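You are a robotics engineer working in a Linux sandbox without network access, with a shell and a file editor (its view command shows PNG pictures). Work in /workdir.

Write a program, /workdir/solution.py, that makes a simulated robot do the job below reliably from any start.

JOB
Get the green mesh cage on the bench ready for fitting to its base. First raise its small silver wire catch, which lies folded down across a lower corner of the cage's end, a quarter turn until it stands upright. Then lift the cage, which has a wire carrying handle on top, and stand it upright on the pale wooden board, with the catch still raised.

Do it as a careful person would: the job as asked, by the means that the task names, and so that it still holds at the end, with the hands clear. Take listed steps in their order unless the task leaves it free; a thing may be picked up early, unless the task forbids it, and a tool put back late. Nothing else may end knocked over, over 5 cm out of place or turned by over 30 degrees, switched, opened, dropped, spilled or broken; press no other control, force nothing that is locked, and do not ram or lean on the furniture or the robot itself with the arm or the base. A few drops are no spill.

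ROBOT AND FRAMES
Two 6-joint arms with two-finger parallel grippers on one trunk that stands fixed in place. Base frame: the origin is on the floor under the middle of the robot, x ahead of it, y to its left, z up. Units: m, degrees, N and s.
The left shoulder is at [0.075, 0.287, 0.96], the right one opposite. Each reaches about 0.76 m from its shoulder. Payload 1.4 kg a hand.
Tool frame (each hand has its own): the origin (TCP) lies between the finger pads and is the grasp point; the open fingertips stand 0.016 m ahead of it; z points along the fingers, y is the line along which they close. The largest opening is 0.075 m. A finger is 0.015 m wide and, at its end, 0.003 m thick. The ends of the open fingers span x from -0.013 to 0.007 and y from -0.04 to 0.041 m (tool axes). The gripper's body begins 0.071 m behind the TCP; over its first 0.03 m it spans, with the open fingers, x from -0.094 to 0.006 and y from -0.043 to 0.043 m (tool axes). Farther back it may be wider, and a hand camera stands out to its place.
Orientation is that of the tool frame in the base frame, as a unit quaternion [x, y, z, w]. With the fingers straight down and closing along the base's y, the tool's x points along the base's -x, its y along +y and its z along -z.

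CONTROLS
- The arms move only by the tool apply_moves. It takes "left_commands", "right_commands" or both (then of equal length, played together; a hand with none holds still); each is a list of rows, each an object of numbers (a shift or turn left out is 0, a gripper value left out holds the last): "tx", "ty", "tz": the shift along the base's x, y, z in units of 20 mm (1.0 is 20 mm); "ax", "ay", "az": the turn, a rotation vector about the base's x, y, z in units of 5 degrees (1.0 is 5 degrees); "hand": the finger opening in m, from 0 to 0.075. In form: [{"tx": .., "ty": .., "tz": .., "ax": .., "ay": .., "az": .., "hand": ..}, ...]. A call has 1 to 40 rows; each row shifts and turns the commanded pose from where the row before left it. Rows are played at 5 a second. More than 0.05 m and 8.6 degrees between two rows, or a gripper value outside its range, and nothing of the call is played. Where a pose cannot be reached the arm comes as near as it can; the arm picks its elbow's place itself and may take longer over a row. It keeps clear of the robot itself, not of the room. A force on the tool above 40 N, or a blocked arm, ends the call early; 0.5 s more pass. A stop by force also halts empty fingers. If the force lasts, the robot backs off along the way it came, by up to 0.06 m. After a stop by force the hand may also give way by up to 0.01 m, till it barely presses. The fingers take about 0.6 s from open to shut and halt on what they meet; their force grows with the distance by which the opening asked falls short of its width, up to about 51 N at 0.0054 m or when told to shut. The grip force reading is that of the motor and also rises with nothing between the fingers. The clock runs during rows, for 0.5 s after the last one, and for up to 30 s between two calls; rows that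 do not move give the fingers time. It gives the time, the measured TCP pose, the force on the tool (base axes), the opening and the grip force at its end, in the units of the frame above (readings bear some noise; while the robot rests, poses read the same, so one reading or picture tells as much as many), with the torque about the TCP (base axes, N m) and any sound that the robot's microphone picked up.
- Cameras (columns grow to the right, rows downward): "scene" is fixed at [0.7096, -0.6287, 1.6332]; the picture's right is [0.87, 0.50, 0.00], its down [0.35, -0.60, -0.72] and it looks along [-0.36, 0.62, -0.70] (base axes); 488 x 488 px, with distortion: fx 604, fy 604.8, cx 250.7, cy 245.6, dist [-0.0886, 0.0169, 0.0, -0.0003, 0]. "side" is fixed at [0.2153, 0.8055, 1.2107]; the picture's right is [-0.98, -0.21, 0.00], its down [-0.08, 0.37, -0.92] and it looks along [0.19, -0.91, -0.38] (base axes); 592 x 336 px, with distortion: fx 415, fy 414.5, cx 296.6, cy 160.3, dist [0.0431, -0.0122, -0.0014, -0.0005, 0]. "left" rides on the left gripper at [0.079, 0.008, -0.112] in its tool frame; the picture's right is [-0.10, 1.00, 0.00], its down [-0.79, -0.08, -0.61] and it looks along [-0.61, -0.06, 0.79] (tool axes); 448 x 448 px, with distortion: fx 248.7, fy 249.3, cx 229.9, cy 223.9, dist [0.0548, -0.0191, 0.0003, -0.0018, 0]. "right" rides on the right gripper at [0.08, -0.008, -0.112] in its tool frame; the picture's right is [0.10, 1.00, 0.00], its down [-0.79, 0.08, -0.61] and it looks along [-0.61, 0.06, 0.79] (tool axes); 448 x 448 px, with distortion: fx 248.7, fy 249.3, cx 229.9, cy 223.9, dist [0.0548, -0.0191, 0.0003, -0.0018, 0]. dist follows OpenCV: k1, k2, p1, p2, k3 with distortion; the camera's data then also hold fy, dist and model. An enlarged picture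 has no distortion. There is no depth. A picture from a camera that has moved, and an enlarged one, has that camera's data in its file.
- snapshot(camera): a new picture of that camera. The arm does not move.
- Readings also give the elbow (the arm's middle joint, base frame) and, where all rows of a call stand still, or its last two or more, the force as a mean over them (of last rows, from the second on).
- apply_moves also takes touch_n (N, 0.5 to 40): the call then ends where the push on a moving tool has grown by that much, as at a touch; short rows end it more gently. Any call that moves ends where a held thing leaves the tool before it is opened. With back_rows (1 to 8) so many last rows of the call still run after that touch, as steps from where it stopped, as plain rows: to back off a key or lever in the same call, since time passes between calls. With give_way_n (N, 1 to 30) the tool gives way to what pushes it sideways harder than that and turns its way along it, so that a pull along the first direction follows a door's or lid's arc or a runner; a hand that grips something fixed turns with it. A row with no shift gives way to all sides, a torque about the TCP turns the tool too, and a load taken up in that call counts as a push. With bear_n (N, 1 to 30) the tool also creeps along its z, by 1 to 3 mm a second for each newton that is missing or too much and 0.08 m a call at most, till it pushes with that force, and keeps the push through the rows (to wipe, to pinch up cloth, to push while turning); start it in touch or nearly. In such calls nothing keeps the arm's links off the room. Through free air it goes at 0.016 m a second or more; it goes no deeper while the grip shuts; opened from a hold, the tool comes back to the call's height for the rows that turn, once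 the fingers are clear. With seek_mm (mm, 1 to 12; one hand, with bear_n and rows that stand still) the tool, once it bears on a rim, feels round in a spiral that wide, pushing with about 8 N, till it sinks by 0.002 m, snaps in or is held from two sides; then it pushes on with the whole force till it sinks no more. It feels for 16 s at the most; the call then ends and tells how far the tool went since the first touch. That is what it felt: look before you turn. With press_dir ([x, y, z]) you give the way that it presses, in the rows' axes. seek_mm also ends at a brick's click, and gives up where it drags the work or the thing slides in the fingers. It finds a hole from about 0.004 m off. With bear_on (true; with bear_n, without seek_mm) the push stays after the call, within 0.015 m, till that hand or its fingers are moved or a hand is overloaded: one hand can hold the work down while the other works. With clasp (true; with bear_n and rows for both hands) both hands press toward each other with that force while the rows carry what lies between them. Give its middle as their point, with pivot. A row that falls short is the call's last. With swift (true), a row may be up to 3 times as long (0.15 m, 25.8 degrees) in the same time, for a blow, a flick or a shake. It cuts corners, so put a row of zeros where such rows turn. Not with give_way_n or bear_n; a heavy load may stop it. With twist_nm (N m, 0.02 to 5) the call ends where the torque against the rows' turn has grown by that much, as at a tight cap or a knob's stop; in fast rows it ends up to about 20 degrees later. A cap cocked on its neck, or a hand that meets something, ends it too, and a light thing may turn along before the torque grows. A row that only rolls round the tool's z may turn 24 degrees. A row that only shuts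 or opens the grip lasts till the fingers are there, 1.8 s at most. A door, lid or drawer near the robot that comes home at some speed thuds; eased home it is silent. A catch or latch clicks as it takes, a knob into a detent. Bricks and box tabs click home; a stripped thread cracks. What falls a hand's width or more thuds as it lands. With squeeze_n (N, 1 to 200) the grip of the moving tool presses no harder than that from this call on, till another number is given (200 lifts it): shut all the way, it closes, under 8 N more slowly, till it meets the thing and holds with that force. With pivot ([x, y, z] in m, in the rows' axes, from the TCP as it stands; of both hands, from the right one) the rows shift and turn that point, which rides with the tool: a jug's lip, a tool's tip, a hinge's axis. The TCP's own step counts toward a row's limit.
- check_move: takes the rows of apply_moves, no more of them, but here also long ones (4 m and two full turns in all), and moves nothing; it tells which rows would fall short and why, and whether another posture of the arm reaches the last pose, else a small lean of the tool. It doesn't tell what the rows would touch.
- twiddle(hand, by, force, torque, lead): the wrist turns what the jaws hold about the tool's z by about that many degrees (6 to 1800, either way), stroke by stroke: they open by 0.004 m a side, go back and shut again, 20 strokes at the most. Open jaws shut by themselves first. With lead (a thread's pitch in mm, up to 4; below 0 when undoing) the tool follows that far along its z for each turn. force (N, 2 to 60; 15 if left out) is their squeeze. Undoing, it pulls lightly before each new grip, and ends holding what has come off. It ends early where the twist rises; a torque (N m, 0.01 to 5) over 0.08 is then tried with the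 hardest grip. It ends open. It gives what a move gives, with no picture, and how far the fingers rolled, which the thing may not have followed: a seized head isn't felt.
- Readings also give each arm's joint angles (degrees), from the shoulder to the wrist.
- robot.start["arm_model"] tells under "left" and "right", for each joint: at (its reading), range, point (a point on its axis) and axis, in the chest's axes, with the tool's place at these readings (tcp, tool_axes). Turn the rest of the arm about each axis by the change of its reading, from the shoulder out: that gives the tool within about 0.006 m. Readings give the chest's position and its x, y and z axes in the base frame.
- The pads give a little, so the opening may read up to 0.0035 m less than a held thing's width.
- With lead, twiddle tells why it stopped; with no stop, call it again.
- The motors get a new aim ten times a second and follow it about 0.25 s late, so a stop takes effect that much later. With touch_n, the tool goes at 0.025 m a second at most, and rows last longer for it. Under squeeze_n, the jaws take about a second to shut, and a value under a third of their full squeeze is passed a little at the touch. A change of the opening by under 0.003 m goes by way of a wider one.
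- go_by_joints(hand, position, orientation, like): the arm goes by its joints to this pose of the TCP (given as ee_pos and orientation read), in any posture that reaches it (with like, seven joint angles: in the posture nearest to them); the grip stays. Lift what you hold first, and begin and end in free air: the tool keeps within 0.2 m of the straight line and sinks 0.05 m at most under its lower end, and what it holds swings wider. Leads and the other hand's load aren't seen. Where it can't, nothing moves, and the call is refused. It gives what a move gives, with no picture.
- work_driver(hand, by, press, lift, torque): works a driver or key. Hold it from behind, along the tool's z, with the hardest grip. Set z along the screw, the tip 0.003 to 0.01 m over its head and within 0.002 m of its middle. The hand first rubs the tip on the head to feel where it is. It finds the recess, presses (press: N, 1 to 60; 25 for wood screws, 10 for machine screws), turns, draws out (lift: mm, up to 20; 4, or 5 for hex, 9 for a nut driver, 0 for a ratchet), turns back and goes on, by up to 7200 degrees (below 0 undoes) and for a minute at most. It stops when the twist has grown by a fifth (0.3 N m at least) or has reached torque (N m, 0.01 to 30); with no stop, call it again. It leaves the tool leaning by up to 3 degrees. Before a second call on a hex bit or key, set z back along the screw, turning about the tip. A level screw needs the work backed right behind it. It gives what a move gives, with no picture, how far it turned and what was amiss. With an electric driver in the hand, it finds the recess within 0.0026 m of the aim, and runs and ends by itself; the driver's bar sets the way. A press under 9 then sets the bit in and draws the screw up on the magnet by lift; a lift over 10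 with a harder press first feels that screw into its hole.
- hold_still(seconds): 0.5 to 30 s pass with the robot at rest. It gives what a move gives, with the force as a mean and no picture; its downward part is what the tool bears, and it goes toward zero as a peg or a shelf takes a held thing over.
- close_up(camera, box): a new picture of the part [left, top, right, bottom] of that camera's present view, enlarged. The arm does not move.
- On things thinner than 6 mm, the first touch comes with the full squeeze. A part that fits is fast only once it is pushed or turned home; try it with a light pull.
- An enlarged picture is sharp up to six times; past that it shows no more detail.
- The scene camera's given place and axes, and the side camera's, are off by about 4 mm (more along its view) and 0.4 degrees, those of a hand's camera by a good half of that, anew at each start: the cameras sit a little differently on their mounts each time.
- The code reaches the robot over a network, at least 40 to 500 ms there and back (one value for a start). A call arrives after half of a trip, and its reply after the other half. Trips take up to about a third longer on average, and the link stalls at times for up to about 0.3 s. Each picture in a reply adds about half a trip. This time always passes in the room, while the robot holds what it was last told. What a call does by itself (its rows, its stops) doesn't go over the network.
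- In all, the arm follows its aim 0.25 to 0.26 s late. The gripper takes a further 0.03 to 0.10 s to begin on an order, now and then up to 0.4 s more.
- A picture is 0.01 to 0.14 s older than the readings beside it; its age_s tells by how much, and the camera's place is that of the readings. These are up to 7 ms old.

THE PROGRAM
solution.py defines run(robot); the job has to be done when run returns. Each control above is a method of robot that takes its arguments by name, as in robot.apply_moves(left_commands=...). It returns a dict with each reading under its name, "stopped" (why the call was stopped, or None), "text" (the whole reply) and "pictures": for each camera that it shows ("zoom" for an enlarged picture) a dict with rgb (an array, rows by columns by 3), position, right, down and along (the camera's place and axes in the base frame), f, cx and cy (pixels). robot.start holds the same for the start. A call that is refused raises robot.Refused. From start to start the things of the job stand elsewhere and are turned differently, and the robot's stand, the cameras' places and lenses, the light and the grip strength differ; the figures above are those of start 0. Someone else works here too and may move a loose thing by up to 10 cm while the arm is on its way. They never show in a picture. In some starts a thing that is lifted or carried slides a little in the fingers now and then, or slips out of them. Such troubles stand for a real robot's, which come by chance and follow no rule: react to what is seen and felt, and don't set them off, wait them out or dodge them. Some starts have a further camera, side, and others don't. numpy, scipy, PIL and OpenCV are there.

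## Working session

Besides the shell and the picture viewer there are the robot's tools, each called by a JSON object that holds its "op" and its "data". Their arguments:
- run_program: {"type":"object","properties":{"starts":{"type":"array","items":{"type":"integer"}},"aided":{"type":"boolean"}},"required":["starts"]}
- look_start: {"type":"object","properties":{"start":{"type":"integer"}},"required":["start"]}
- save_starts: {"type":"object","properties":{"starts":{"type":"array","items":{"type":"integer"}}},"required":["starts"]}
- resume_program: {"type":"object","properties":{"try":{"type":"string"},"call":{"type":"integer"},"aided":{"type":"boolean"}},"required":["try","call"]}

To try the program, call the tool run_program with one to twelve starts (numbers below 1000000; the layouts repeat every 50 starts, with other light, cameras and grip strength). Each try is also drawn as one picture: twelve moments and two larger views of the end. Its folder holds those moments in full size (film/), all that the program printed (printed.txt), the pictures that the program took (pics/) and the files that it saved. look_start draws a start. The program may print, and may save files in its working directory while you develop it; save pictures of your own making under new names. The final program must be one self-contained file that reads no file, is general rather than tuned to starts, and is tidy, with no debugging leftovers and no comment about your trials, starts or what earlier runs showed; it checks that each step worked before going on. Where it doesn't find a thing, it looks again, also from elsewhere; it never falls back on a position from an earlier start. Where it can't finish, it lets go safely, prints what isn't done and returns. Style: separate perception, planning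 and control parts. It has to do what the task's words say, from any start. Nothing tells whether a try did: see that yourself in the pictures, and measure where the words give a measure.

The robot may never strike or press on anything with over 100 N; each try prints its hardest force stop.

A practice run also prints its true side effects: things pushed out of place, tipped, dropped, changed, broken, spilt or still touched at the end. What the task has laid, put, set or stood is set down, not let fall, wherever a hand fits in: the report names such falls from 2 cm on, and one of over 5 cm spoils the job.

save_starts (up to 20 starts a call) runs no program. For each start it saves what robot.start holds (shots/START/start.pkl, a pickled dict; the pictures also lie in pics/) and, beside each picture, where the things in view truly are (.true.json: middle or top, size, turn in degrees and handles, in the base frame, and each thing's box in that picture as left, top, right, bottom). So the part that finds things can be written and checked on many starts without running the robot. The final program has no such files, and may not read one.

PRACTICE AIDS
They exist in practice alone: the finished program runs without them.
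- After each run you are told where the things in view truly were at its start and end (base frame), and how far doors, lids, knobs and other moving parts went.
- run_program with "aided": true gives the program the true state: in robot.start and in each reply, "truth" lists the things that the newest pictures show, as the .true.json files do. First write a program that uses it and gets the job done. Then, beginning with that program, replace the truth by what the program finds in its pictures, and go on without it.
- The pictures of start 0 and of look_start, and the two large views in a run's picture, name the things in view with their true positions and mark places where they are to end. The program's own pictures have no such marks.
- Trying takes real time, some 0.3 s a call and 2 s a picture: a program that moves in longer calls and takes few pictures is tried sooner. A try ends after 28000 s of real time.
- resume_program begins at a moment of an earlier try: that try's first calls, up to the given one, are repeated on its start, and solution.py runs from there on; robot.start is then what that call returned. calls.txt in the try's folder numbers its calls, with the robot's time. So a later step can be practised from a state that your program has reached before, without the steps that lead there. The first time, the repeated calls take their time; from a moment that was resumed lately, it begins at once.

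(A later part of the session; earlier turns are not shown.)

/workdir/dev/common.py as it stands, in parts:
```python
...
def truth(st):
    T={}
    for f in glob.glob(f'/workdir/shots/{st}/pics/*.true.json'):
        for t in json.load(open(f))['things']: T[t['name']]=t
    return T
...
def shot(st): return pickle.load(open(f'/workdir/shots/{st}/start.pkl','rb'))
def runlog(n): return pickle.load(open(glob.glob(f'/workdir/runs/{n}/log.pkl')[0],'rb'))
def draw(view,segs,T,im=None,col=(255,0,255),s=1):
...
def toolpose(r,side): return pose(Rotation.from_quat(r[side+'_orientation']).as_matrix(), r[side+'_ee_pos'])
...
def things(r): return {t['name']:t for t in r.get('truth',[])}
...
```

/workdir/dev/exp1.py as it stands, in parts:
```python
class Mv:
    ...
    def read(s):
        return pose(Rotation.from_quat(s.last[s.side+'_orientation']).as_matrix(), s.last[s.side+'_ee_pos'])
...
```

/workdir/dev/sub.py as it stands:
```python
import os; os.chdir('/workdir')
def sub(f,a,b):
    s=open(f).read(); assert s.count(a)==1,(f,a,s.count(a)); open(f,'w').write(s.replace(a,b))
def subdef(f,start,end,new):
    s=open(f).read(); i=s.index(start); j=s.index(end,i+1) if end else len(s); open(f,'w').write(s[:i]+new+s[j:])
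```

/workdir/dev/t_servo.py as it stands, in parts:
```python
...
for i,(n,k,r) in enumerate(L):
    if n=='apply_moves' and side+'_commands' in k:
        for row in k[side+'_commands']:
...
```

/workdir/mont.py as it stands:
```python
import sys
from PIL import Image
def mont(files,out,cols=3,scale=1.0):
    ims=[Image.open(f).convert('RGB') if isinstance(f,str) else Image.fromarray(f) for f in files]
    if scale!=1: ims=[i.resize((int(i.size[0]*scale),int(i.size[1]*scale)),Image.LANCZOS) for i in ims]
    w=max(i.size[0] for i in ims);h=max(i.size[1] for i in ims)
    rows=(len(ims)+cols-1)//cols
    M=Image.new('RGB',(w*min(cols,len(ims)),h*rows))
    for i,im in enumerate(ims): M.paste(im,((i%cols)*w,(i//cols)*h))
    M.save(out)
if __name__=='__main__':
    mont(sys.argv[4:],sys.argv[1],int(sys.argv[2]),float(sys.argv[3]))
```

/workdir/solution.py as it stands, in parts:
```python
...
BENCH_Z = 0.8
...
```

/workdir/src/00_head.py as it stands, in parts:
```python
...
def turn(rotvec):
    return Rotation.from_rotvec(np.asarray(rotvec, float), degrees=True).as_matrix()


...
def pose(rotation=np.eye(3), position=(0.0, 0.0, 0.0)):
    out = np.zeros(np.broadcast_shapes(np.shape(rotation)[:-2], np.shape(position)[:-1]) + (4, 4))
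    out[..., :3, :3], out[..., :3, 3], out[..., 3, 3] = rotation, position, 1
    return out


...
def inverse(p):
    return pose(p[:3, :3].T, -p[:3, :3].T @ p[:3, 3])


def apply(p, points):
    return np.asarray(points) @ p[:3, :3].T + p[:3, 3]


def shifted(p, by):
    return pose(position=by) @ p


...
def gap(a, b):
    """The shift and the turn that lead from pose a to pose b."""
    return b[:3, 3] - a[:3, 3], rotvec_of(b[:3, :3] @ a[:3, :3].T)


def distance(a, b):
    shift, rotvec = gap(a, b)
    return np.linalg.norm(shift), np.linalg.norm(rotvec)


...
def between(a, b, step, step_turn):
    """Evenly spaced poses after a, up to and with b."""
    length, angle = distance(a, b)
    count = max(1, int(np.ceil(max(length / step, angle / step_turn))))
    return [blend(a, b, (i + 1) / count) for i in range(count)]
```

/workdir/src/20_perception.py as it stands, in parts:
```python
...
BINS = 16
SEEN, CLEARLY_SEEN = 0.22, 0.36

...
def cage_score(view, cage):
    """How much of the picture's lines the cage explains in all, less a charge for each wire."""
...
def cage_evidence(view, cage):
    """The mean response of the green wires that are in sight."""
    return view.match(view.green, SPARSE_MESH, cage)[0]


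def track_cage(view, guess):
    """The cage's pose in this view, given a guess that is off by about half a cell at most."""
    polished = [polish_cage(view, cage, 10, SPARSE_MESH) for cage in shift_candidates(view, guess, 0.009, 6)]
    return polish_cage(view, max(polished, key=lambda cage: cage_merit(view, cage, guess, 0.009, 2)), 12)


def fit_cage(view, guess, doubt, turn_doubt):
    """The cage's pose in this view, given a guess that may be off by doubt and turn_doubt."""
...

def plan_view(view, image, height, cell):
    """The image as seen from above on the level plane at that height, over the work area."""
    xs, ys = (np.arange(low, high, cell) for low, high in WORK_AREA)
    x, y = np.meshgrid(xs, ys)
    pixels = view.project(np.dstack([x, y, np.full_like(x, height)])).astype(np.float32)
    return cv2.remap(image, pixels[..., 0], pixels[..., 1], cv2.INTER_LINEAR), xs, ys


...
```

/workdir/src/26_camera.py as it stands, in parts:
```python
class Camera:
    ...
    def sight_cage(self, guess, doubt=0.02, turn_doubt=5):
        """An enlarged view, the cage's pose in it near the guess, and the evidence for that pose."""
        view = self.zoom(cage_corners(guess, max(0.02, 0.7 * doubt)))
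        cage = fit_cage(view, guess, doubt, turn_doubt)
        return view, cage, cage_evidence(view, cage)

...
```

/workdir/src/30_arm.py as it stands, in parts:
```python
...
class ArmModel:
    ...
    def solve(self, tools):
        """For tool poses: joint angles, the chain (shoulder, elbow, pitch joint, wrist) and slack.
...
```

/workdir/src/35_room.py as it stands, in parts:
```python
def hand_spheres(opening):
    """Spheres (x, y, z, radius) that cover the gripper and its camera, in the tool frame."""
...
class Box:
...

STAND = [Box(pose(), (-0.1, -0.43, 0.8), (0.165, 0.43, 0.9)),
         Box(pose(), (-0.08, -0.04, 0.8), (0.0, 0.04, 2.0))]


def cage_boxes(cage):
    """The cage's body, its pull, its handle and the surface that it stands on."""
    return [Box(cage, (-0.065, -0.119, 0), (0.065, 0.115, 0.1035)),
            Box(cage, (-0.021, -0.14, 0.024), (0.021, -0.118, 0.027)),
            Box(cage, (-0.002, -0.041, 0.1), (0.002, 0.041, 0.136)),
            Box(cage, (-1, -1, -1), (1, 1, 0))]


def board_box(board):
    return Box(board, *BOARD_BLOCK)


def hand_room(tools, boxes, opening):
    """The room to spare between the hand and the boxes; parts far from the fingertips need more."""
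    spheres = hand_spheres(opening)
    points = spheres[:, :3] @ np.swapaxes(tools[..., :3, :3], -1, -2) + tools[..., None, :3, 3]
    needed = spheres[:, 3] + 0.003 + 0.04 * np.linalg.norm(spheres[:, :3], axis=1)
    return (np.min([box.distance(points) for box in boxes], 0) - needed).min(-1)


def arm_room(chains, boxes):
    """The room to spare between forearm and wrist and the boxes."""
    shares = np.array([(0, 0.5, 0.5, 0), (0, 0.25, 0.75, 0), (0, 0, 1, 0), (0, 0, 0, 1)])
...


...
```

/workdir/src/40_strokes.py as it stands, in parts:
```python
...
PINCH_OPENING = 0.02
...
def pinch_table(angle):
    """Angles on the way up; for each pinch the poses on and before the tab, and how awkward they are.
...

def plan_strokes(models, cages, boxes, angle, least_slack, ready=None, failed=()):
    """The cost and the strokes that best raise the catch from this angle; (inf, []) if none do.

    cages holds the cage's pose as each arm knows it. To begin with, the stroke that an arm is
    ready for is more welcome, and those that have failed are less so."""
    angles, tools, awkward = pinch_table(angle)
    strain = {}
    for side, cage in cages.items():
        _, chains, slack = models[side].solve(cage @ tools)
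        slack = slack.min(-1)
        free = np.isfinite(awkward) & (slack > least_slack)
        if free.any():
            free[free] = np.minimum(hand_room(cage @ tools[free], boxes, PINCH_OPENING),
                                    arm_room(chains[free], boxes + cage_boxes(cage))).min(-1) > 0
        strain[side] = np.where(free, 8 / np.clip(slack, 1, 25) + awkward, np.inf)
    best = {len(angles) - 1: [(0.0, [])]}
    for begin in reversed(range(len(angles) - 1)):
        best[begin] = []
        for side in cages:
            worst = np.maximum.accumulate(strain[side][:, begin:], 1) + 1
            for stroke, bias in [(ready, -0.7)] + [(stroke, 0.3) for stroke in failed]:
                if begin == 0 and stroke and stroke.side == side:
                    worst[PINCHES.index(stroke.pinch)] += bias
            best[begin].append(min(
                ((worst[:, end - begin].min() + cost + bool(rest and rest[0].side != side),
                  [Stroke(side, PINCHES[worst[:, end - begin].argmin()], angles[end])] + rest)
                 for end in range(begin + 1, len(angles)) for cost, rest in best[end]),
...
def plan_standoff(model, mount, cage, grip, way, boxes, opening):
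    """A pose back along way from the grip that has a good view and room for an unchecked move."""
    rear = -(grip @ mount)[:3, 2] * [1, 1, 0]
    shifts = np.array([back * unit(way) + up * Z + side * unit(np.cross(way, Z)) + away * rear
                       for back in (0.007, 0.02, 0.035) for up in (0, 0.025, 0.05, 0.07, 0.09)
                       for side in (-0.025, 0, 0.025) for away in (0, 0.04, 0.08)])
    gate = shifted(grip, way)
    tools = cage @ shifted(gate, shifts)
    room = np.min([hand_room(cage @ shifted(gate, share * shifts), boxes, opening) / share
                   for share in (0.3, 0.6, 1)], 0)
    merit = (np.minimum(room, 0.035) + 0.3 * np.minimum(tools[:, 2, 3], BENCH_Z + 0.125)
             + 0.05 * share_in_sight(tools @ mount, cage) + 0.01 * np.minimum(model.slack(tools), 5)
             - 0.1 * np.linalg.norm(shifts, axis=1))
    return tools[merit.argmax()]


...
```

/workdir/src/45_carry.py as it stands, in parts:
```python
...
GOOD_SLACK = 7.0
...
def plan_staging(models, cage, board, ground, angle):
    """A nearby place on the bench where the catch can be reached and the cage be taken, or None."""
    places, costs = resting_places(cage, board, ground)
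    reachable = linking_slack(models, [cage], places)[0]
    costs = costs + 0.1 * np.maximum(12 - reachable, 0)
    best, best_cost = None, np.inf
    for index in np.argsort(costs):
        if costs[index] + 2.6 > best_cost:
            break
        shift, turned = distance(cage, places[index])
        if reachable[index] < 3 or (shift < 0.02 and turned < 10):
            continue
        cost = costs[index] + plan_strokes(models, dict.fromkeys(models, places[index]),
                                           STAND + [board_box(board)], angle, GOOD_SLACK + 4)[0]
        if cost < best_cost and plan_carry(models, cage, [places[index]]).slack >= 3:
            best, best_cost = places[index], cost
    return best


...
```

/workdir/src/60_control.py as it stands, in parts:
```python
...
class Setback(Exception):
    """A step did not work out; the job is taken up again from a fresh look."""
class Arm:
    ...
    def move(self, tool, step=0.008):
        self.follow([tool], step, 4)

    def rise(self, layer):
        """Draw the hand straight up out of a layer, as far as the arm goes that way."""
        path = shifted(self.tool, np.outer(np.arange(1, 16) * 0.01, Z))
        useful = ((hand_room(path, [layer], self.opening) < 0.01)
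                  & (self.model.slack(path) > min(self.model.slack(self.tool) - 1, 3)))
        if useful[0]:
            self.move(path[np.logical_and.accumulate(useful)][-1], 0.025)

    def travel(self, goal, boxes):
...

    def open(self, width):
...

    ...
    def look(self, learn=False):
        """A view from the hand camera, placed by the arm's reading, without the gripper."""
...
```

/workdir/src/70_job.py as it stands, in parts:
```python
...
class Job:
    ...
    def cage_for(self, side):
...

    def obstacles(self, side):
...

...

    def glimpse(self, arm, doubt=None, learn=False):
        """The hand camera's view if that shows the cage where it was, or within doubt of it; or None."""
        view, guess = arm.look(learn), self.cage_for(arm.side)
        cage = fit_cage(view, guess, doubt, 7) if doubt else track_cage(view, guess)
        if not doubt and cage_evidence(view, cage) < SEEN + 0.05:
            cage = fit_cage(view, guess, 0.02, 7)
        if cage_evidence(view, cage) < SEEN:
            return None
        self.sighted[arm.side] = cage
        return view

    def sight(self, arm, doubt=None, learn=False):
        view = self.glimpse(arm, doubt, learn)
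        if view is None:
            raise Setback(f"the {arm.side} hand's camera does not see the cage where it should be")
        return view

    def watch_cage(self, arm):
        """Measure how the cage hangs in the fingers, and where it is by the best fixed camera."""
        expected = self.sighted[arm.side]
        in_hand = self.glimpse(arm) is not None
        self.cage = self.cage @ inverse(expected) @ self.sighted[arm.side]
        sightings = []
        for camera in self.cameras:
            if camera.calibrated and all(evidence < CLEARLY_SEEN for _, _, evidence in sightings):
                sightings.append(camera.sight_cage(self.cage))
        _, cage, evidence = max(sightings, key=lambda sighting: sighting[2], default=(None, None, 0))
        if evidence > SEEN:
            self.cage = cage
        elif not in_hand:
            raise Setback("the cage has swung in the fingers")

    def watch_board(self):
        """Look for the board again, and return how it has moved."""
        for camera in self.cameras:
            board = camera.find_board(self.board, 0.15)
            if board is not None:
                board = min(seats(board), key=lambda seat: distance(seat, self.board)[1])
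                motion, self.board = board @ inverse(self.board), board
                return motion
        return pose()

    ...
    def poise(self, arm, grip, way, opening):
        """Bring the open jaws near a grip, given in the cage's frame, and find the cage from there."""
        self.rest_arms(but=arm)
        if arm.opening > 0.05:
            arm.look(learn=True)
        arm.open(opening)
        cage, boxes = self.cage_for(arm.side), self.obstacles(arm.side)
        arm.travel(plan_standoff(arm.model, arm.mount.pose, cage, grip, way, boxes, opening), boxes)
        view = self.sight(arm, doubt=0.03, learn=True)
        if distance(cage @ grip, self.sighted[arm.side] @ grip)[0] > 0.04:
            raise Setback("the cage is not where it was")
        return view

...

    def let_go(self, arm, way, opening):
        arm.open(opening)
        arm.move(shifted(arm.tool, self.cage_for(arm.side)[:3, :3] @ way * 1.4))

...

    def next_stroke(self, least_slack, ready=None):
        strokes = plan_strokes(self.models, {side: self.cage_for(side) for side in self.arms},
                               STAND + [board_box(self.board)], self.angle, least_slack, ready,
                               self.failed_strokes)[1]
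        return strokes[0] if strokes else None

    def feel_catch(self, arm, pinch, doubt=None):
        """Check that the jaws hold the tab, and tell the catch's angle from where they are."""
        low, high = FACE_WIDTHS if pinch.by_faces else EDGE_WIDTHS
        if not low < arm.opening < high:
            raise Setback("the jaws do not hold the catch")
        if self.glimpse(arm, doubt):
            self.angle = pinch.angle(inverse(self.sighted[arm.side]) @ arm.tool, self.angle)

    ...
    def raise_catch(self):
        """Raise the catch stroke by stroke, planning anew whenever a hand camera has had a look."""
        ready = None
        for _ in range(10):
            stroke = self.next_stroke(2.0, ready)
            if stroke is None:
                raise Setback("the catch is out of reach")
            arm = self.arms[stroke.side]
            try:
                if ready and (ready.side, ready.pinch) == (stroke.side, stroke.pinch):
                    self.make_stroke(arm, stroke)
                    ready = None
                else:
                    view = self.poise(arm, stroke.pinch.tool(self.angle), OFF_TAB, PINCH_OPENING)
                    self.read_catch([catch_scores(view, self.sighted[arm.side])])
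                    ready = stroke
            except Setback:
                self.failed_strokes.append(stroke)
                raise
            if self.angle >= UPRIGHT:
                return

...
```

```bash
cd /workdir && cat > /tmp/e.py <<'E'
exec(open('/workdir/dev/sub.py').read())
sub('src/20_perception.py','SEEN, CLEARLY_SEEN = 0.22, 0.36','FAINTLY_SEEN, SEEN, CLEARLY_SEEN = 0.15, 0.22, 0.36')
sub('src/20_perception.py','''def plan_view(view''','''def follow_cage(view, guess):
    """The cage's pose where it is expected at the guess, or None.

    Faint evidence is enough to bear the guess out; it takes a clearly better fit to overturn it."""
    cage = track_cage(view, guess)
    evidence = cage_evidence(view, cage)
    if evidence < SEEN + 0.05:
        other = fit_cage(view, guess, 0.02, 7)
        if cage_evidence(view, other) > SEEN and cage_score(view, other) > 1.35 * cage_score(view, cage):
            return other
    shift, angle = distance(guess, cage)
    return cage if evidence > (FAINTLY_SEEN if shift < 0.006 and angle < 2 else SEEN) else None


def plan_view(view''')
sub('src/60_control.py','''    def rise(self''','''    def settle(self, tool, step, tolerance):
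        """Move to the pose, and nudge on for as long as the joints' friction holds the hand off it."""
        for _ in range(7):
            self.move(tool, step)
            if distance(self.tool, tool)[0] < tolerance:
                break

    def rise(self''')
subdef('src/70_job.py','    def glimpse(','    def sight(','''    def glimpse(self, arm, doubt=None, learn=False):
        """The hand camera's view if that shows the cage where it was, or within doubt of it; or None."""
        view, guess = arm.look(learn), self.cage_for(arm.side)
        cage = fit_cage(view, guess, doubt, 7) if doubt else follow_cage(view, guess)
        if cage is None or (doubt and cage_evidence(view, cage) < SEEN):
            return None
        self.sighted[arm.side] = cage
        return view

''')
subdef('src/70_job.py','    def watch_cage(','    def watch_board(','''    def overlook(self):
        """The cage's pose near the known one, by the fixed camera that sees it best; or None."""
        best, best_evidence = None, SEEN
        for camera in self.cameras:
            if camera.calibrated and best_evidence < CLEARLY_SEEN:
                _, cage, evidence = camera.sight_cage(self.cage)
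                if evidence > best_evidence:
                    best, best_evidence = cage, evidence
        return best

    def watch_cage(self, arm):
        """Measure how the cage hangs in the fingers, and where it is over the bench."""
        expected = self.sighted[arm.side]
        in_hand = self.glimpse(arm) is not None
        self.cage = self.cage @ inverse(expected) @ self.sighted[arm.side]
        seen = self.overlook()
        if seen is not None:
            self.cage = seen
        elif not in_hand:
            raise Setback("the cage has swung in the fingers")

''')
subdef('src/70_job.py','''        cage, boxes = self.cage_for(arm.side), self.obstacles(arm.side)
        arm.travel(plan_standoff''','    def let_go(','''        for _ in range(2):
            cage, boxes = self.cage_for(arm.side), self.obstacles(arm.side)
            arm.travel(plan_standoff(arm.model, arm.mount.pose, cage, grip, way, boxes, opening), boxes)
            view = self.sight(arm, doubt=0.03, learn=True)
            miss = distance(cage @ grip, self.sighted[arm.side] @ grip)[0]
            if miss < 0.02:
                return view
            seen = self.overlook()
            if miss > 0.035 if seen is None else distance(seen, self.cage)[0] > 0.015:
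                break
        raise Setback("the cage is not where it was")

    def close_in(self, arm, grip, way):
        """Steer the open jaws onto the grip by the hand's camera, in shrinking steps."""
        on_the_way = between(inverse(self.sighted[arm.side]) @ arm.tool, shifted(grip, way), 0.05, 10)
        stops = [(target, 0.02) for target in on_the_way[:-1]]
        stops += [(on_the_way[-1], 0.005), (shifted(grip, way / 3), 0.003), (grip, 0.002)]
        for target, tolerance in stops:
            for _ in range(4):
                aim = self.sighted[arm.side] @ target
                arm.settle(aim, min(2 * tolerance, 0.012), 0.8 * tolerance)
                self.sight(arm, learn=tolerance > 0.004)
                if distance(aim, self.sighted[arm.side] @ target)[0] > 0.016:
                    raise Setback("the cage is not where it was")
                miss = np.abs(gap(target, inverse(self.sighted[arm.side]) @ arm.tool)[0]).max()
                if miss < tolerance:
                    break
            if miss > 2 * tolerance:
                raise Setback(f"the {arm.side} hand does not get to its grip")

''')
sub('src/70_job.py','''            if stroke is None:
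                raise Setback("the catch is out of reach")
''','''            if stroke is None:
                self.failed_strokes.append(ready)
                raise Setback("the catch is out of reach")
''')
subdef('src/70_job.py','    def next_stroke(','    def feel_catch(','''    def next_stroke(self, least_slack, ready=None):
        strokes = plan_strokes(self.models, self.cage, self.board, self.angle, least_slack,
                               self.sighted, ready, self.failed_strokes)[1]
        return strokes[0] if strokes else None

''')
subdef('src/40_strokes.py','def plan_strokes(','        strain[side] = np.where','''def plan_strokes(models, cage, board, angle, least_slack, sighted=(), ready=None, failed=()):
    """The cost and the strokes that best raise the catch from this angle; (inf, []) if none do.

    sighted holds the cage's pose in the readings of those arms that have seen it. To begin with,
    the stroke that an arm is ready for is more welcome, and those that have failed are less so."""
    angles, tools, awkward = pinch_table(angle)
    boxes = STAND + [board_box(board)]
    strain = {}
    for side, model in models.items():
        known = sighted[side] if side in sighted else cage
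        _, chains, slack = model.solve(known @ tools)
        chains, slack = apply(cage @ inverse(known), chains), slack.min(-1)
        free = np.isfinite(awkward) & (slack > least_slack)
        if free.any():
            free[free] = np.minimum(hand_room(cage @ tools[free], boxes, PINCH_OPENING),
                                    arm_room(chains[free], boxes + cage_boxes(cage))).min(-1) > 0
''')
sub('src/40_strokes.py','        for side in cages:','        for side in models:')
sub('src/45_carry.py','''plan_strokes(models, dict.fromkeys(models, places[index]),
                                           STAND + [board_box(board)], angle, GOOD_SLACK + 4)[0]''','''plan_strokes(models, places[index], board, angle, GOOD_SLACK + 4)[0]''')
E
python /tmp/e.py && cat dev/t_plan2.py && python - <<'E'
exec(open('/workdir/dev/common.py').read())
for st in (0,3,9):
    for n,t in truth(st).items(): print(st,n,t.get('centre'),t.get('size'),t.get('foot_top_z'))
    print()
for st in range(20):
    T=truth(st); print(st,T['mesh cage']['handles'][0][:2],T['mesh cage']['yaw'],T['cage base board']['centre'][:2],[ (n,t['centre'][:2]) for n,t in T.items() if 'bottle' in n])
E
```

```text
exec(open('/workdir/dev/common.py').read())
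print(len(HOLDS), sorted({(round(np.degrees(np.arcsin(h[2,1]))),round(np.degrees(np.arctan2(-h[2,0],-h[2,2])))) for h in HOLDS if h[2,1]>=-1e-6}))
for st in range(20):
    s=shot(st); T=truth(st); c=truecage(T); c[2,3]=.8; b=trueboard(T); M={k:ArmModel(s,k) for k in ('left','right')}; g=free_ground(c,b); out=f'{st} ({c[0,3]:.2f},{c[1,3]:.2f},{yaw_of(c):.0f})'; t=time.time()
    def ps(c): return plan_strokes(M,dict.fromkeys(M,c),STAND+[board_box(b)],0.0,4.5)[1]
    def cs(c,goal): p=plan_carry(M,c,[goal]); return f' -> ({goal[0,3]:.2f},{goal[1,3]:.2f},{yaw_of(goal):.0f}) {p.side[0]} sl{p.slack:.0f} t{180-tilt_of(p.hold):.0f}'
    if not ps(c):
        goal=plan_staging(M,c,b,g,0.0); out+=cs(c,goal); c=goal
    out+=' '+str([(x.side[0],x.pinch.skew,x.pinch.pitch,round(x.end)) for x in ps(c)]).replace(' ','').replace("'",'')
    for k in range(3):
        goal=plan_delivery(M,c,b,g); out+=cs(c,goal); c=goal
        if min(distance(c,x)[1]+distance(c,x)[0] for x in seats(b))<1e-3: break
    print(out,f'{time.time()-t:.0f}s')
0 green cage catch [0.431, -0.165, 0.83] None None
0 mesh cage [0.539, -0.091, 0.869] [0.136, 0.235, 0.137] [0.8, 0.937]
0 cage base board [0.479, 0.251, 0.807] [0.24, 0.14, 0.015] [0.8, 0.815]
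0 green cage flap [0.425, -0.113, 0.852] None None

3 green cage catch [0.593, -0.088, 0.83] None None
3 mesh cage [0.464, -0.108, 0.869] [0.136, 0.235, 0.137] [0.8, 0.937]
3 cage base board [0.357, 0.183, 0.807] [0.24, 0.14, 0.015] [0.8, 0.815]
3 bottle cap [0.639, -0.331, 0.995] [0.033, 0.033, 0.013] [0.988, 1.001]
3 water bottle [0.639, -0.331, 0.899] [0.062, 0.062, 0.198] [0.8, 0.998]
3 green cage flap [0.576, -0.138, 0.852] None None

9 green cage catch [0.427, -0.194, 0.83] None None
9 mesh cage [0.53, -0.114, 0.869] [0.136, 0.235, 0.137] [0.8, 0.937]
9 cage base board [0.411, 0.155, 0.807] [0.24, 0.14, 0.015] [0.8, 0.815]
9 green cage flap [0.418, -0.143, 0.852] None None
9 bottle cap [0.689, -0.331, 0.995] [0.033, 0.033, 0.013] [0.988, 1.001]
9 water bottle [0.689, -0.331, 0.899] [0.062, 0.062, 0.198] [0.8, 0.998]
9 wire frame [0.725, -0.328, 0.807] [0.122, 0.26, 0.003] [0.805, 0.808]

0 [0.54, -0.087] -77.0 [0.479, 0.251] []
1 [0.412, -0.121] -9.0 [0.426, 0.234] [('bottle cap', [0.689, -0.331]), ('water bottle', [0.689, -0.331])]
2 [0.387, -0.046] 3.0 [0.461, 0.305] [('bottle cap', [0.689, -0.281]), ('water bottle', [0.689, -0.281])]
3 [0.461, -0.111] 77.0 [0.357, 0.183] [('bottle cap', [0.639, -0.331]), ('water bottle', [0.639, -0.331])]
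4 [0.384, -0.169] 177.0 [0.429, 0.096] [('bottle cap', [0.689, -0.331])]
5 [0.525, -0.073] -78.0 [0.449, 0.146] []
6 [0.475, 0.003] -67.0 [0.438, 0.248] []
7 [0.512, -0.096] 93.0 [0.522, 0.125] []
8 [0.441, -0.034] -89.0 [0.363, 0.195] [('bottle cap', [0.639, -0.281]), ('water bottle', [0.639, -0.281])]
9 [0.531, -0.11] -74.0 [0.411, 0.155] [('bottle cap', [0.689, -0.331]), ('water bottle', [0.689, -0.331])]
10 [0.381, -0.1] -1.0 [0.449, 0.156] [('bottle cap', [0.689, -0.331]), ('water bottle', [0.689, -0.331])]
11 [0.461, -0.006] -70.0 [0.426, 0.318] []
12 [0.536, -0.087] 27.0 [0.48, 0.14] [('bottle cap', [0.689, -0.331])]
13 [0.474, -0.142] -132.0 [0.535, 0.102] []
14 [0.434, -0.143] -106.0 [0.537, 0.157] [('bottle cap', [0.689, -0.281]), ('water bottle', [0.689, -0.281])]
15 [0.482, -0.203] 5.0 [0.431, 0.213] []
16 [0.509, -0.17] -155.0 [0.542, 0.101] [('bottle cap', [0.739, -0.331]), ('water bottle', [0.739, -0.331])]
17 [0.526, -0.089] -56.0 [0.524, 0.147] []
18 [0.489, -0.065] -118.0 [0.57, 0.169] []
19 [0.423, -0.178] -91.0 [0.425, 0.138] [('bottle cap', [0.689, -0.331]), ('water bottle', [0.689, -0.331])]
```

```bash
cd /workdir && sed -i 's/plan_strokes(M,dict.fromkeys(M,c),STAND+\[board_box(b)\],0.0,4.5)/plan_strokes(M,c,b,0.0,4.5)/' dev/t_plan2.py && cat > dev/t_bottle.py <<'E'
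exec(open('/workdir/dev/common.py').read())
names={}
for d in sorted(glob.glob('/workdir/runs/'+sys.argv[1])):
    L=pickle.load(open(d+'/log.pkl','rb')); O={}
    for n,k,r in L:
        for nm,t in things(r).items():
            if 'cage' not in nm: O.setdefault(nm,t); names.setdefault(nm,set()).add((tuple(t['centre']),tuple(t.get('size') or ())))
    P=[]
    cmd={s:toolpose(L[0][2],s) for s in ('left','right')}
    for n,k,r in L:
        for s in cmd:
            for row in k.get(s+'_commands',[]):
                g=lambda ks:np.array([row.get(x,0) for x in ks])
                cmd[s]=pose(turn(5*g(('ax','ay','az')))@cmd[s][:3,:3],cmd[s][:3,3]+.02*g(('tx','ty','tz'))); P.append(cmd[s])
            if r.get('stopped'): cmd[s]=toolpose(r,s)
    P=np.array(P); S=hand_spheres(.03); pts=S[:,:3]@np.swapaxes(P[:,:3,:3],1,2)+P[:,None,:3,3]
    def clr(c): return (np.hypot(np.maximum(np.linalg.norm(pts[...,:2]-c[:2],axis=-1)-.031,0),np.maximum(pts[...,2]-1.0,0))-S[:,3]).min()
    print(d[-11:],'actual %.3f'%clr(np.array(O['bottle cap']['centre'])) if 'bottle cap' in O else '-','worst %.3f'%min(clr(np.array([.639,-.281])),clr(np.array([.639,-.331]))),O.get('bottle cap',{}).get('centre'), 'xmax %.2f'%pts[...,0].max())
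for n,v in names.items(): print(n,len(v),sorted(v)[:4])
E
python dev/t_bottle.py '01[234]*'
```

```text
/012_start0 actual 0.093 worst 0.000 [0.739, -0.331, 0.995] xmax 0.64
/012_start1 actual 0.115 worst 0.054 [0.689, -0.331, 0.995] xmax 0.54
/012_start2 actual 0.134 worst 0.084 [0.689, -0.281, 0.995] xmax 0.55
/012_start3 actual 0.011 worst 0.011 [0.639, -0.331, 0.995] xmax 1.03
/012_start4 actual 0.235 worst 0.187 [0.689, -0.331, 0.995] xmax 0.56
/012_start6 actual 0.222 worst 0.175 [0.689, -0.281, 0.995] xmax 0.60
013_start10 actual 0.145 worst 0.095 [0.689, -0.331, 0.995] xmax 0.51
/013_start3 actual 0.065 worst 0.055 [0.639, -0.331, 0.995] xmax 0.59
/013_start5 actual 0.118 worst 0.057 [0.689, -0.331, 0.995] xmax 0.60
/013_start7 actual 0.120 worst 0.026 [0.739, -0.281, 0.995] xmax 0.63
/013_start8 actual 0.063 worst 0.063 [0.639, -0.281, 0.995] xmax 0.58
/013_start9 actual 0.206 worst 0.148 [0.689, -0.331, 0.995] xmax 0.55
014_start11 actual 0.134 worst 0.086 [0.689, -0.281, 0.995] xmax 0.58
014_start12 actual 0.091 worst 0.044 [0.689, -0.331, 0.995] xmax 0.61
014_start13 actual 0.104 worst 0.027 [0.689, -0.381, 0.995] xmax 0.62
014_start14 actual 0.217 worst 0.183 [0.689, -0.281, 0.995] xmax 0.62
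014_start15 actual 0.075 worst 0.032 [0.689, -0.331, 0.995] xmax 0.61
014_start18 actual 0.247 worst 0.161 [0.739, -0.281, 0.995] xmax 0.63
014_start19 actual 0.163 worst 0.110 [0.689, -0.331, 0.995] xmax 0.55
/014_start7 actual 0.190 worst 0.093 [0.739, -0.281, 0.995] xmax 0.60
wire frame 44 [((0.663, -0.331, 0.808), (0.135, 0.26, 0.003)), ((0.663, -0.327, 0.801), (0.136, 0.259, 0.003)), ((0.668, -0.332, 0.805), (0.123, 0.261, 0.003)), ((0.668, -0.282, 0.805), (0.123, 0.261, 0.003))]
water bottle 7 [((0.639, -0.331, 0.899), (0.062, 0.062, 0.198)), ((0.639, -0.281, 0.899), (0.062, 0.062, 0.198)), ((0.689, -0.381, 0.899), (0.062, 0.062, 0.198)), ((0.689, -0.331, 0.899), (0.062, 0.062, 0.198))]
bottle cap 7 [((0.639, -0.331, 0.995), (0.033, 0.033, 0.013)), ((0.639, -0.281, 0.995), (0.033, 0.033, 0.013)), ((0.689, -0.381, 0.995), (0.033, 0.033, 0.013)), ((0.689, -0.331, 0.995), (0.033, 0.033, 0.013))]
bent wire 7 [((0.721, -0.005, 0.805), (0.112, 0.132, 0.002)), ((0.721, 0.045, 0.805), (0.112, 0.132, 0.002)), ((0.771, -0.055, 0.805), (0.112, 0.132, 0.002)), ((0.771, -0.005, 0.805), (0.112, 0.132, 0.002))]
long mesh panel 14 [((0.757, -0.012, 0.802), (0.137, 0.226, 0.002)), ((0.757, 0.038, 0.802), (0.137, 0.226, 0.002)), ((0.764, -0.018, 0.804), (0.137, 0.226, 0.002)), ((0.764, 0.032, 0.804), (0.137, 0.226, 0.002))]
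long-nose pliers 7 [((0.764, 0.134, 0.807), (0.152, 0.034, 0.014)), ((0.764, 0.184, 0.807), (0.152, 0.034, 0.014)), ((0.814, 0.084, 0.807), (0.152, 0.034, 0.014)), ((0.814, 0.134, 0.807), (0.152, 0.034, 0.014))]
long-nose pliers handle 7 [((0.743, 0.157, 0.807), ()), ((0.743, 0.207, 0.807), ()), ((0.793, 0.107, 0.807), ()), ((0.793, 0.157, 0.807), ())]
spike stand 7 [((0.776, 0.233, 0.867), (0.088, 0.118, 0.135)), ((0.776, 0.283, 0.867), (0.088, 0.118, 0.135)), ((0.826, 0.183, 0.867), (0.088, 0.118, 0.135)), ((0.826, 0.233, 0.867), (0.088, 0.118, 0.135))]
mesh square 29 [((0.791, 0.233, 0.848), (0.072, 0.08, 0.002)), ((0.791, 0.283, 0.848), (0.072, 0.08, 0.002)), ((0.792, 0.233, 0.825), (0.072, 0.08, 0.002)), ((0.792, 0.233, 0.826), (0.072, 0.08, 0.002))]
finished mesh flap 19 [((0.641, 0.398, 0.802), (0.139, 0.259, 0.004)), ((0.642, 0.395, 0.808), (0.129, 0.26, 0.004)), ((0.643, 0.399, 0.805), (0.119, 0.262, 0.004)), ((0.644, 0.393, 0.812), (0.133, 0.26, 0.004))]
oblong end panel 8 [((0.829, 0.005, 0.811), (0.124, 0.074, 0.002)), ((0.83, 0.0, 0.815), (0.124, 0.074, 0.002)), ((0.83, 0.051, 0.815), (0.124, 0.074, 0.002)), ((0.834, -0.003, 0.807), (0.124, 0.074, 0.002))]
row of wire tips 3 [((0.792, 0.24, 0.845), ()), ((0.842, 0.14, 0.818), ()), ((0.842, 0.191, 0.839), ())]
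row of wire ends 1 [((0.792, 0.245, 0.845), ())]
```

```bash
cd /workdir && python dev/t_plan2.py > /tmp/p0.txt; cat > /tmp/e.py <<'E'
exec(open('/workdir/dev/sub.py').read())
sub('src/35_room.py','''STAND = [''','''class Outskirts:
    """The far part of the bench, where other things may stand."""

    @staticmethod
    def distance(points):
        return np.maximum(0.68 - np.linalg.norm(points[..., :2], axis=-1), points[..., 2] - BENCH_Z - 0.2)


STAND = [''')
sub('src/40_strokes.py','boxes = STAND + [board_box(board)]\n','boxes = STAND + [board_box(board), Outskirts]\n')
sub('src/40_strokes.py','''             - 0.1 * np.linalg.norm(shifts, axis=1))''','''             + 0.5 * np.minimum(hand_room(tools, [Outskirts], opening), 0) - 0.1 * np.linalg.norm(shifts, axis=1))''')
E
python /tmp/e.py; python dev/t_plan2.py > /tmp/p1.txt; cat /tmp/p1.txt; diff <(sed 's/ [0-9]*s$//' /tmp/p0.txt) <(sed 's/ [0-9]*s$//' /tmp/p1.txt) | grep '^<'; cat src/*.py dev/logwrap.py > solution.py && python -c "import solution" && rm -f dbg.txt
```

```text
98 [(0, -22), (0, -11), (0, 0), (0, 14), (0, 28), (0, 42), (0, 56), (15, -22), (15, -11), (15, 0), (15, 14), (15, 28), (15, 42), (15, 56), (30, -22), (30, -11), (30, 0), (30, 14), (30, 28), (30, 42), (30, 56), (45, -22), (45, -11), (45, 0), (45, 14), (45, 28), (45, 42), (45, 56)]
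0 (0.54,-0.09,-77) [(r,0,40,56),(r,-90,40,92)] -> (0.48,0.25,1) r sl17 t67 0s
1 (0.41,-0.12,-9) [(r,0,85,20),(r,-76,63,41),(r,-90,63,92)] -> (0.43,0.23,-17) l sl17 t33 0s
2 (0.39,-0.05,3) [(r,0,63,20),(r,-76,63,36),(r,-90,56,92)] -> (0.46,0.30,1) l sl24 t20 0s
3 (0.46,-0.11,77) -> (0.51,-0.09,-178) r sl18 t31 [(l,0,40,61),(l,-90,33,92)] -> (0.36,0.18,-171) r sl25 t40 2s
4 (0.38,-0.17,177) [(l,0,40,51),(l,-90,33,92)] -> (0.43,0.10,178) r sl16 t31 0s
5 (0.53,-0.07,-78) [(r,0,40,56),(r,-90,40,92)] -> (0.45,0.15,-78) r sl16 t44 0s
6 (0.47,0.00,-67) [(r,0,40,56),(r,-90,40,92)] -> (0.44,0.25,8) l sl16 t30 0s
7 (0.51,-0.10,93) -> (0.49,-0.12,-177) r sl17 t42 [(l,0,40,56),(l,-90,33,92)] -> (0.52,0.12,-83) l sl24 t50 1s
8 (0.44,-0.03,-89) -> (0.49,-0.01,-59) r sl17 t31 [(r,0,40,61),(r,-90,40,92)] -> (0.36,0.20,-5) l sl19 t30 1s
9 (0.53,-0.11,-74) [(r,0,40,56),(r,-90,40,92)] -> (0.41,0.15,-30) r sl20 t42 0s
10 (0.38,-0.10,-1) [(r,0,77,20),(r,-76,63,36),(r,-90,56,92)] -> (0.45,0.16,2) l sl29 t31 0s
11 (0.46,-0.01,-70) -> (0.46,0.02,-55) r sl18 t28 [(r,0,40,61),(r,-90,40,92)] -> (0.43,0.32,17) l sl18 t26 1s
12 (0.54,-0.09,27) -> (0.56,-0.09,-63) r sl14 t51 [(r,0,40,56),(r,-90,40,92)] -> (0.48,0.14,-90) r sl26 t50 1s
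13 (0.47,-0.14,-132) [(r,0,77,41),(l,-76,26,92)] -> (0.54,0.10,-83) r sl19 t50 0s
14 (0.43,-0.14,-106) -> (0.46,-0.09,179) l sl26 t56 [(l,0,40,56),(l,-90,33,92)] -> (0.54,0.16,-85) l sl26 t44 3s
15 (0.48,-0.20,5) -> (0.48,-0.20,-160) r sl5 t14 [(l,0,40,51),(l,-90,26,92)] -> (0.43,0.21,-176) l sl22 t61 2s
16 (0.51,-0.17,-155) [(l,0,40,51),(l,-90,26,92)] -> (0.54,0.10,-77) r sl16 t50 0s
17 (0.53,-0.09,-56) [(r,0,40,56),(r,-90,40,92)] -> (0.52,0.15,-90) l sl29 t47 0s
18 (0.49,-0.07,-118) [(r,0,85,51),(r,-76,63,92)] -> (0.57,0.17,-99) l sl24 t42 0s
19 (0.42,-0.18,-91) -> (0.45,-0.13,-166) r sl16 t20 [(l,0,40,51),(l,-90,33,92)] -> (0.42,0.14,-74) l sl24 t44 3s
< 1 (0.41,-0.12,-9) [(r,0,50,20),(r,-76,63,92)] -> (0.43,0.23,-17) l sl17 t33
< 2 (0.39,-0.05,3) [(r,0,50,20),(r,-76,63,92)] -> (0.46,0.30,1) l sl24 t20
< 10 (0.38,-0.10,-1) [(r,0,63,20),(r,-76,63,92)] -> (0.45,0.16,2) l sl29 t31
```

```bash
cd /workdir && cat > /tmp/e.py <<'E'
exec(open('/workdir/dev/sub.py').read())
subdef('src/35_room.py','class Outskirts:','STAND = [','')
sub('src/35_room.py','''(0.0, 0.04, 2.0))]
''','''(0.0, 0.04, 2.0))]
BACK_OF_BENCH = Box(pose(), (0.62, -1, 0), (2, 1, BENCH_Z + 0.2))  # other things may stand there
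''')
sub('src/40_strokes.py','board_box(board), Outskirts]','board_box(board), BACK_OF_BENCH]')
sub('src/40_strokes.py','[Outskirts], opening), 0) - 0.1 * np','[BACK_OF_BENCH], opening), 0)\n             - 0.1 * np')
E
python /tmp/e.py; python dev/t_plan2.py > /tmp/p1.txt; diff <(sed 's/ [0-9]*s$//' /tmp/p0.txt) <(sed 's/ [0-9]*s$//' /tmp/p1.txt); cat src/*.py dev/logwrap.py > solution.py && python -c "import solution" && rm -f dbg.txt
```

```text
(no output)
```

{"op": "run_program", "data": {"starts": [11,14,16,17,57,68], "aided": true}}

```text
start 11: the program ran to its end; ended at 477 s after 202 calls; force stops 0; side effects: none; picture: runs/015_start11/film.png
truly, at the start (base frame, m): green cage catch middle [0.363, -0.097, 0.83], turned to -0.0 degrees (shut 0.0, open 90.0); mesh cage middle [0.46, -0.01, 0.869], turned -70.0 degrees; cage base board middle [0.426, 0.318, 0.807], turned 107.0 degrees; green cage flap middle [0.35, -0.046, 0.852], turned to -0.0 degrees (shut 0.0, open 230.0)
truly, at the end (base frame, m): green cage catch middle [0.532, 0.222, 0.861], turned to 90.0 degrees (shut 0.0, open 90.0); mesh cage middle [0.433, 0.318, 0.884], turned 18.0 degrees; cage base board middle [0.426, 0.318, 0.807], turned 107.0 degrees
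truly, parts that move: green cage catch turns from 0 (shut) to 90 (open) degrees: -0 at the start, -0 to 90 on the way, 90 at the end; green cage flap turns from 0 (shut) to 230 (open) degrees: -0 at the start, -0 to 0.2 on the way, 0.1 at the end; long-nose pliers handle turns from 0 (shut) to 30 (open) degrees: 0 at the start, 0 to 0 on the way, 0 at the end
The catch is out of reach where the cage stands; turning the cage to face an arm.
Setback: the right hand's camera does not see the cage where it should be.
The catch is out of reach where the cage stands; turning the cage to face an arm.
Done: the catch is raised and the cage stands on the board.

start 14: the program ran to its end; ended at 534 s after 229 calls; force stops 0; side effects: none; picture: runs/015_start14/film.png
truly, at the start (base frame, m): green cage catch middle [0.301, -0.16, 0.83], turned to -0.0 degrees (shut 0.0, open 90.0); mesh cage middle [0.431, -0.146, 0.869], turned -106.0 degrees; cage base board middle [0.537, 0.157, 0.807], turned -175.0 degrees; green cage flap middle [0.32, -0.112, 0.852], turned to -0.0 degrees (shut 0.0, open 230.0); bottle cap middle [0.689, -0.281, 0.995], turned -70.0 degrees; water bottle middle [0.689, -0.281, 0.899], turned -70.0 degrees; wire frame middle [0.713, -0.281, 0.808], turned -92.0 degrees; wire frame middle [0.717, -0.28, 0.812], turned -92.0 degrees; wire frame middle [0.713, -0.277, 0.801], turned -91.0 degrees; wire frame middle [0.721, -0.277, 0.81], turned -84.0 degrees; wire frame middle [0.723, -0.272, 0.814], turned -84.0 degrees; wire frame middle [0.718, -0.282, 0.805], turned -91.0 degrees; wire frame middle [0.72, -0.27, 0.803], turned -84.0 degrees; wire frame middle [0.725, -0.278, 0.807], turned -84.0 degrees
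truly, at the end (base frame, m): green cage catch middle [0.42, 0.08, 0.861], turned to 88.8 degrees (shut 0.0, open 90.0); mesh cage middle [0.535, 0.155, 0.884], turned -85.0 degrees; cage base board middle [0.537, 0.157, 0.807], turned -175.0 degrees
truly, parts that move: green cage catch turns from 0 (shut) to 90 (open) degrees: -0 at the start, -0 to 88.8 on the way, 88.8 at the end; green cage flap turns from 0 (shut) to 230 (open) degrees: -0 at the start, -0 to 0.1 on the way, -0 at the end; long-nose pliers handle turns from 0 (shut) to 30 (open) degrees: 0 at the start, 0 to 0 on the way, 0 at the end
The catch is out of reach where the cage stands; turning the cage to face an arm.
Setback: the left hand's camera does not see the cage where it should be.
Done: the catch is raised and the cage stands on the board.

start 16: the program ran to its end; ended at 283 s after 159 calls; force stops 0; side effects: none; picture: runs/015_start16/film.png
truly, at the start (base frame, m): green cage catch middle [0.41, -0.08, 0.83], turned to -0.0 degrees (shut 0.0, open 90.0); mesh cage middle [0.505, -0.17, 0.869], turned -155.0 degrees; cage base board middle [0.542, 0.101, 0.807], turned -167.0 degrees; green cage flap middle [0.459, -0.063, 0.852], turned to -0.0 degrees (shut 0.0, open 230.0); bottle cap middle [0.739, -0.331, 0.995], turned -70.0 degrees; water bottle middle [0.739, -0.331, 0.899], turned -70.0 degrees
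truly, at the end (base frame, m): green cage catch middle [0.44, 0.005, 0.861], turned to 89.2 degrees (shut 0.0, open 90.0); mesh cage middle [0.543, 0.095, 0.884], turned -77.0 degrees; cage base board middle [0.542, 0.101, 0.807], turned -167.0 degrees
truly, parts that move: green cage catch turns from 0 (shut) to 90 (open) degrees: -0 at the start, -0 to 90 on the way, 89.2 at the end; green cage flap turns from 0 (shut) to 230 (open) degrees: -0 at the start, -0 to 0.5 on the way, -0 at the end; long-nose pliers handle turns from 0 (shut) to 30 (open) degrees: 0 at the start, 0 to 0 on the way, 0 at the end
Done: the catch is raised and the cage stands on the board.

start 17: the program ran to its end; ended at 304 s after 146 calls; force stops 0; side effects: none; picture: runs/015_start17/film.png
truly, at the start (base frame, m): green cage catch middle [0.452, -0.201, 0.83], turned to -0.0 degrees (shut 0.0, open 90.0); mesh cage middle [0.526, -0.093, 0.869], turned -56.0 degrees; cage base board middle [0.524, 0.147, 0.807], turned -180.0 degrees; green cage flap middle [0.428, -0.154, 0.852], turned to -0.0 degrees (shut 0.0, open 230.0)
truly, at the end (base frame, m): green cage catch middle [0.401, 0.079, 0.861], turned to 90.0 degrees (shut 0.0, open 90.0); mesh cage middle [0.521, 0.145, 0.884], turned -90.0 degrees; cage base board middle [0.524, 0.147, 0.807], turned -180.0 degrees
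truly, parts that move: green cage catch turns from 0 (shut) to 90 (open) degrees: -0 at the start, -0 to 90 on the way, 90 at the end; green cage flap turns from 0 (shut) to 230 (open) degrees: -0 at the start, -0 to 0.4 on the way, 0.2 at the end; long-nose pliers handle turns from 0 (shut) to 30 (open) degrees: 0 at the start, 0 to 0 on the way, 0 at the end
Done: the catch is raised and the cage stands on the board.

start 57: the program ran to its end; ended at 365 s after 213 calls; force stops 0; side effects: none; picture: runs/015_start57/film.png
truly, at the start (base frame, m): green cage catch middle [0.633, -0.038, 0.83], turned to -0.0 degrees (shut 0.0, open 90.0); mesh cage middle [0.514, -0.092, 0.869], turned 93.0 degrees; cage base board middle [0.522, 0.125, 0.807], turned 7.0 degrees; green cage flap middle [0.63, -0.091, 0.852], turned to -0.0 degrees (shut 0.0, open 230.0)
truly, at the end (base frame, m): green cage catch middle [0.408, 0.045, 0.861], turned to 90.0 degrees (shut 0.0, open 90.0); mesh cage middle [0.521, 0.123, 0.884], turned -83.0 degrees; cage base board middle [0.522, 0.125, 0.807], turned 7.0 degrees
truly, parts that move: green cage catch turns from 0 (shut) to 90 (open) degrees: -0 at the start, -0 to 90 on the way, 90 at the end; green cage flap turns from 0 (shut) to 230 (open) degrees: -0 at the start, -0 to 0.6 on the way, -0 at the end; long-nose pliers handle turns from 0 (shut) to 30 (open) degrees: 0 at the start, 0 to 0 on the way, 0 at the end
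The catch is out of reach where the cage stands; turning the cage to face an arm.
Setback: the cage is not where it was.
The catch is out of reach where the cage stands; turning the cage to face an arm.
Done: the catch is raised and the cage stands on the board.

start 68: the program ran to its end; ended at 260 s after 135 calls; force stops 0; side effects: none; picture: runs/015_start68/film.png
truly, at the start (base frame, m): green cage catch middle [0.356, -0.052, 0.83], turned to -0.0 degrees (shut 0.0, open 90.0); mesh cage middle [0.485, -0.067, 0.869], turned -118.0 degrees; cage base board middle [0.57, 0.169, 0.807], turned 171.0 degrees; green cage flap middle [0.385, -0.009, 0.852], turned to -0.0 degrees (shut 0.0, open 230.0)
truly, at the end (base frame, m): green cage catch middle [0.438, 0.123, 0.861], turned to 89.6 degrees (shut 0.0, open 90.0); mesh cage middle [0.568, 0.167, 0.884], turned -100.0 degrees; cage base board middle [0.57, 0.169, 0.807], turned 171.0 degrees
truly, parts that move: green cage catch turns from 0 (shut) to 90 (open) degrees: -0 at the start, -0 to 89.7 on the way, 89.6 at the end; green cage flap turns from 0 (shut) to 230 (open) degrees: -0 at the start, -0 to 0.2 on the way, 0 at the end; long-nose pliers handle turns from 0 (shut) to 30 (open) degrees: 0 at the start, 0 to 0 on the way, 0 at the end
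Setback: the right hand's camera does not see the cage where it should be.
Done: the catch is raised and the cage stands on the board.
```

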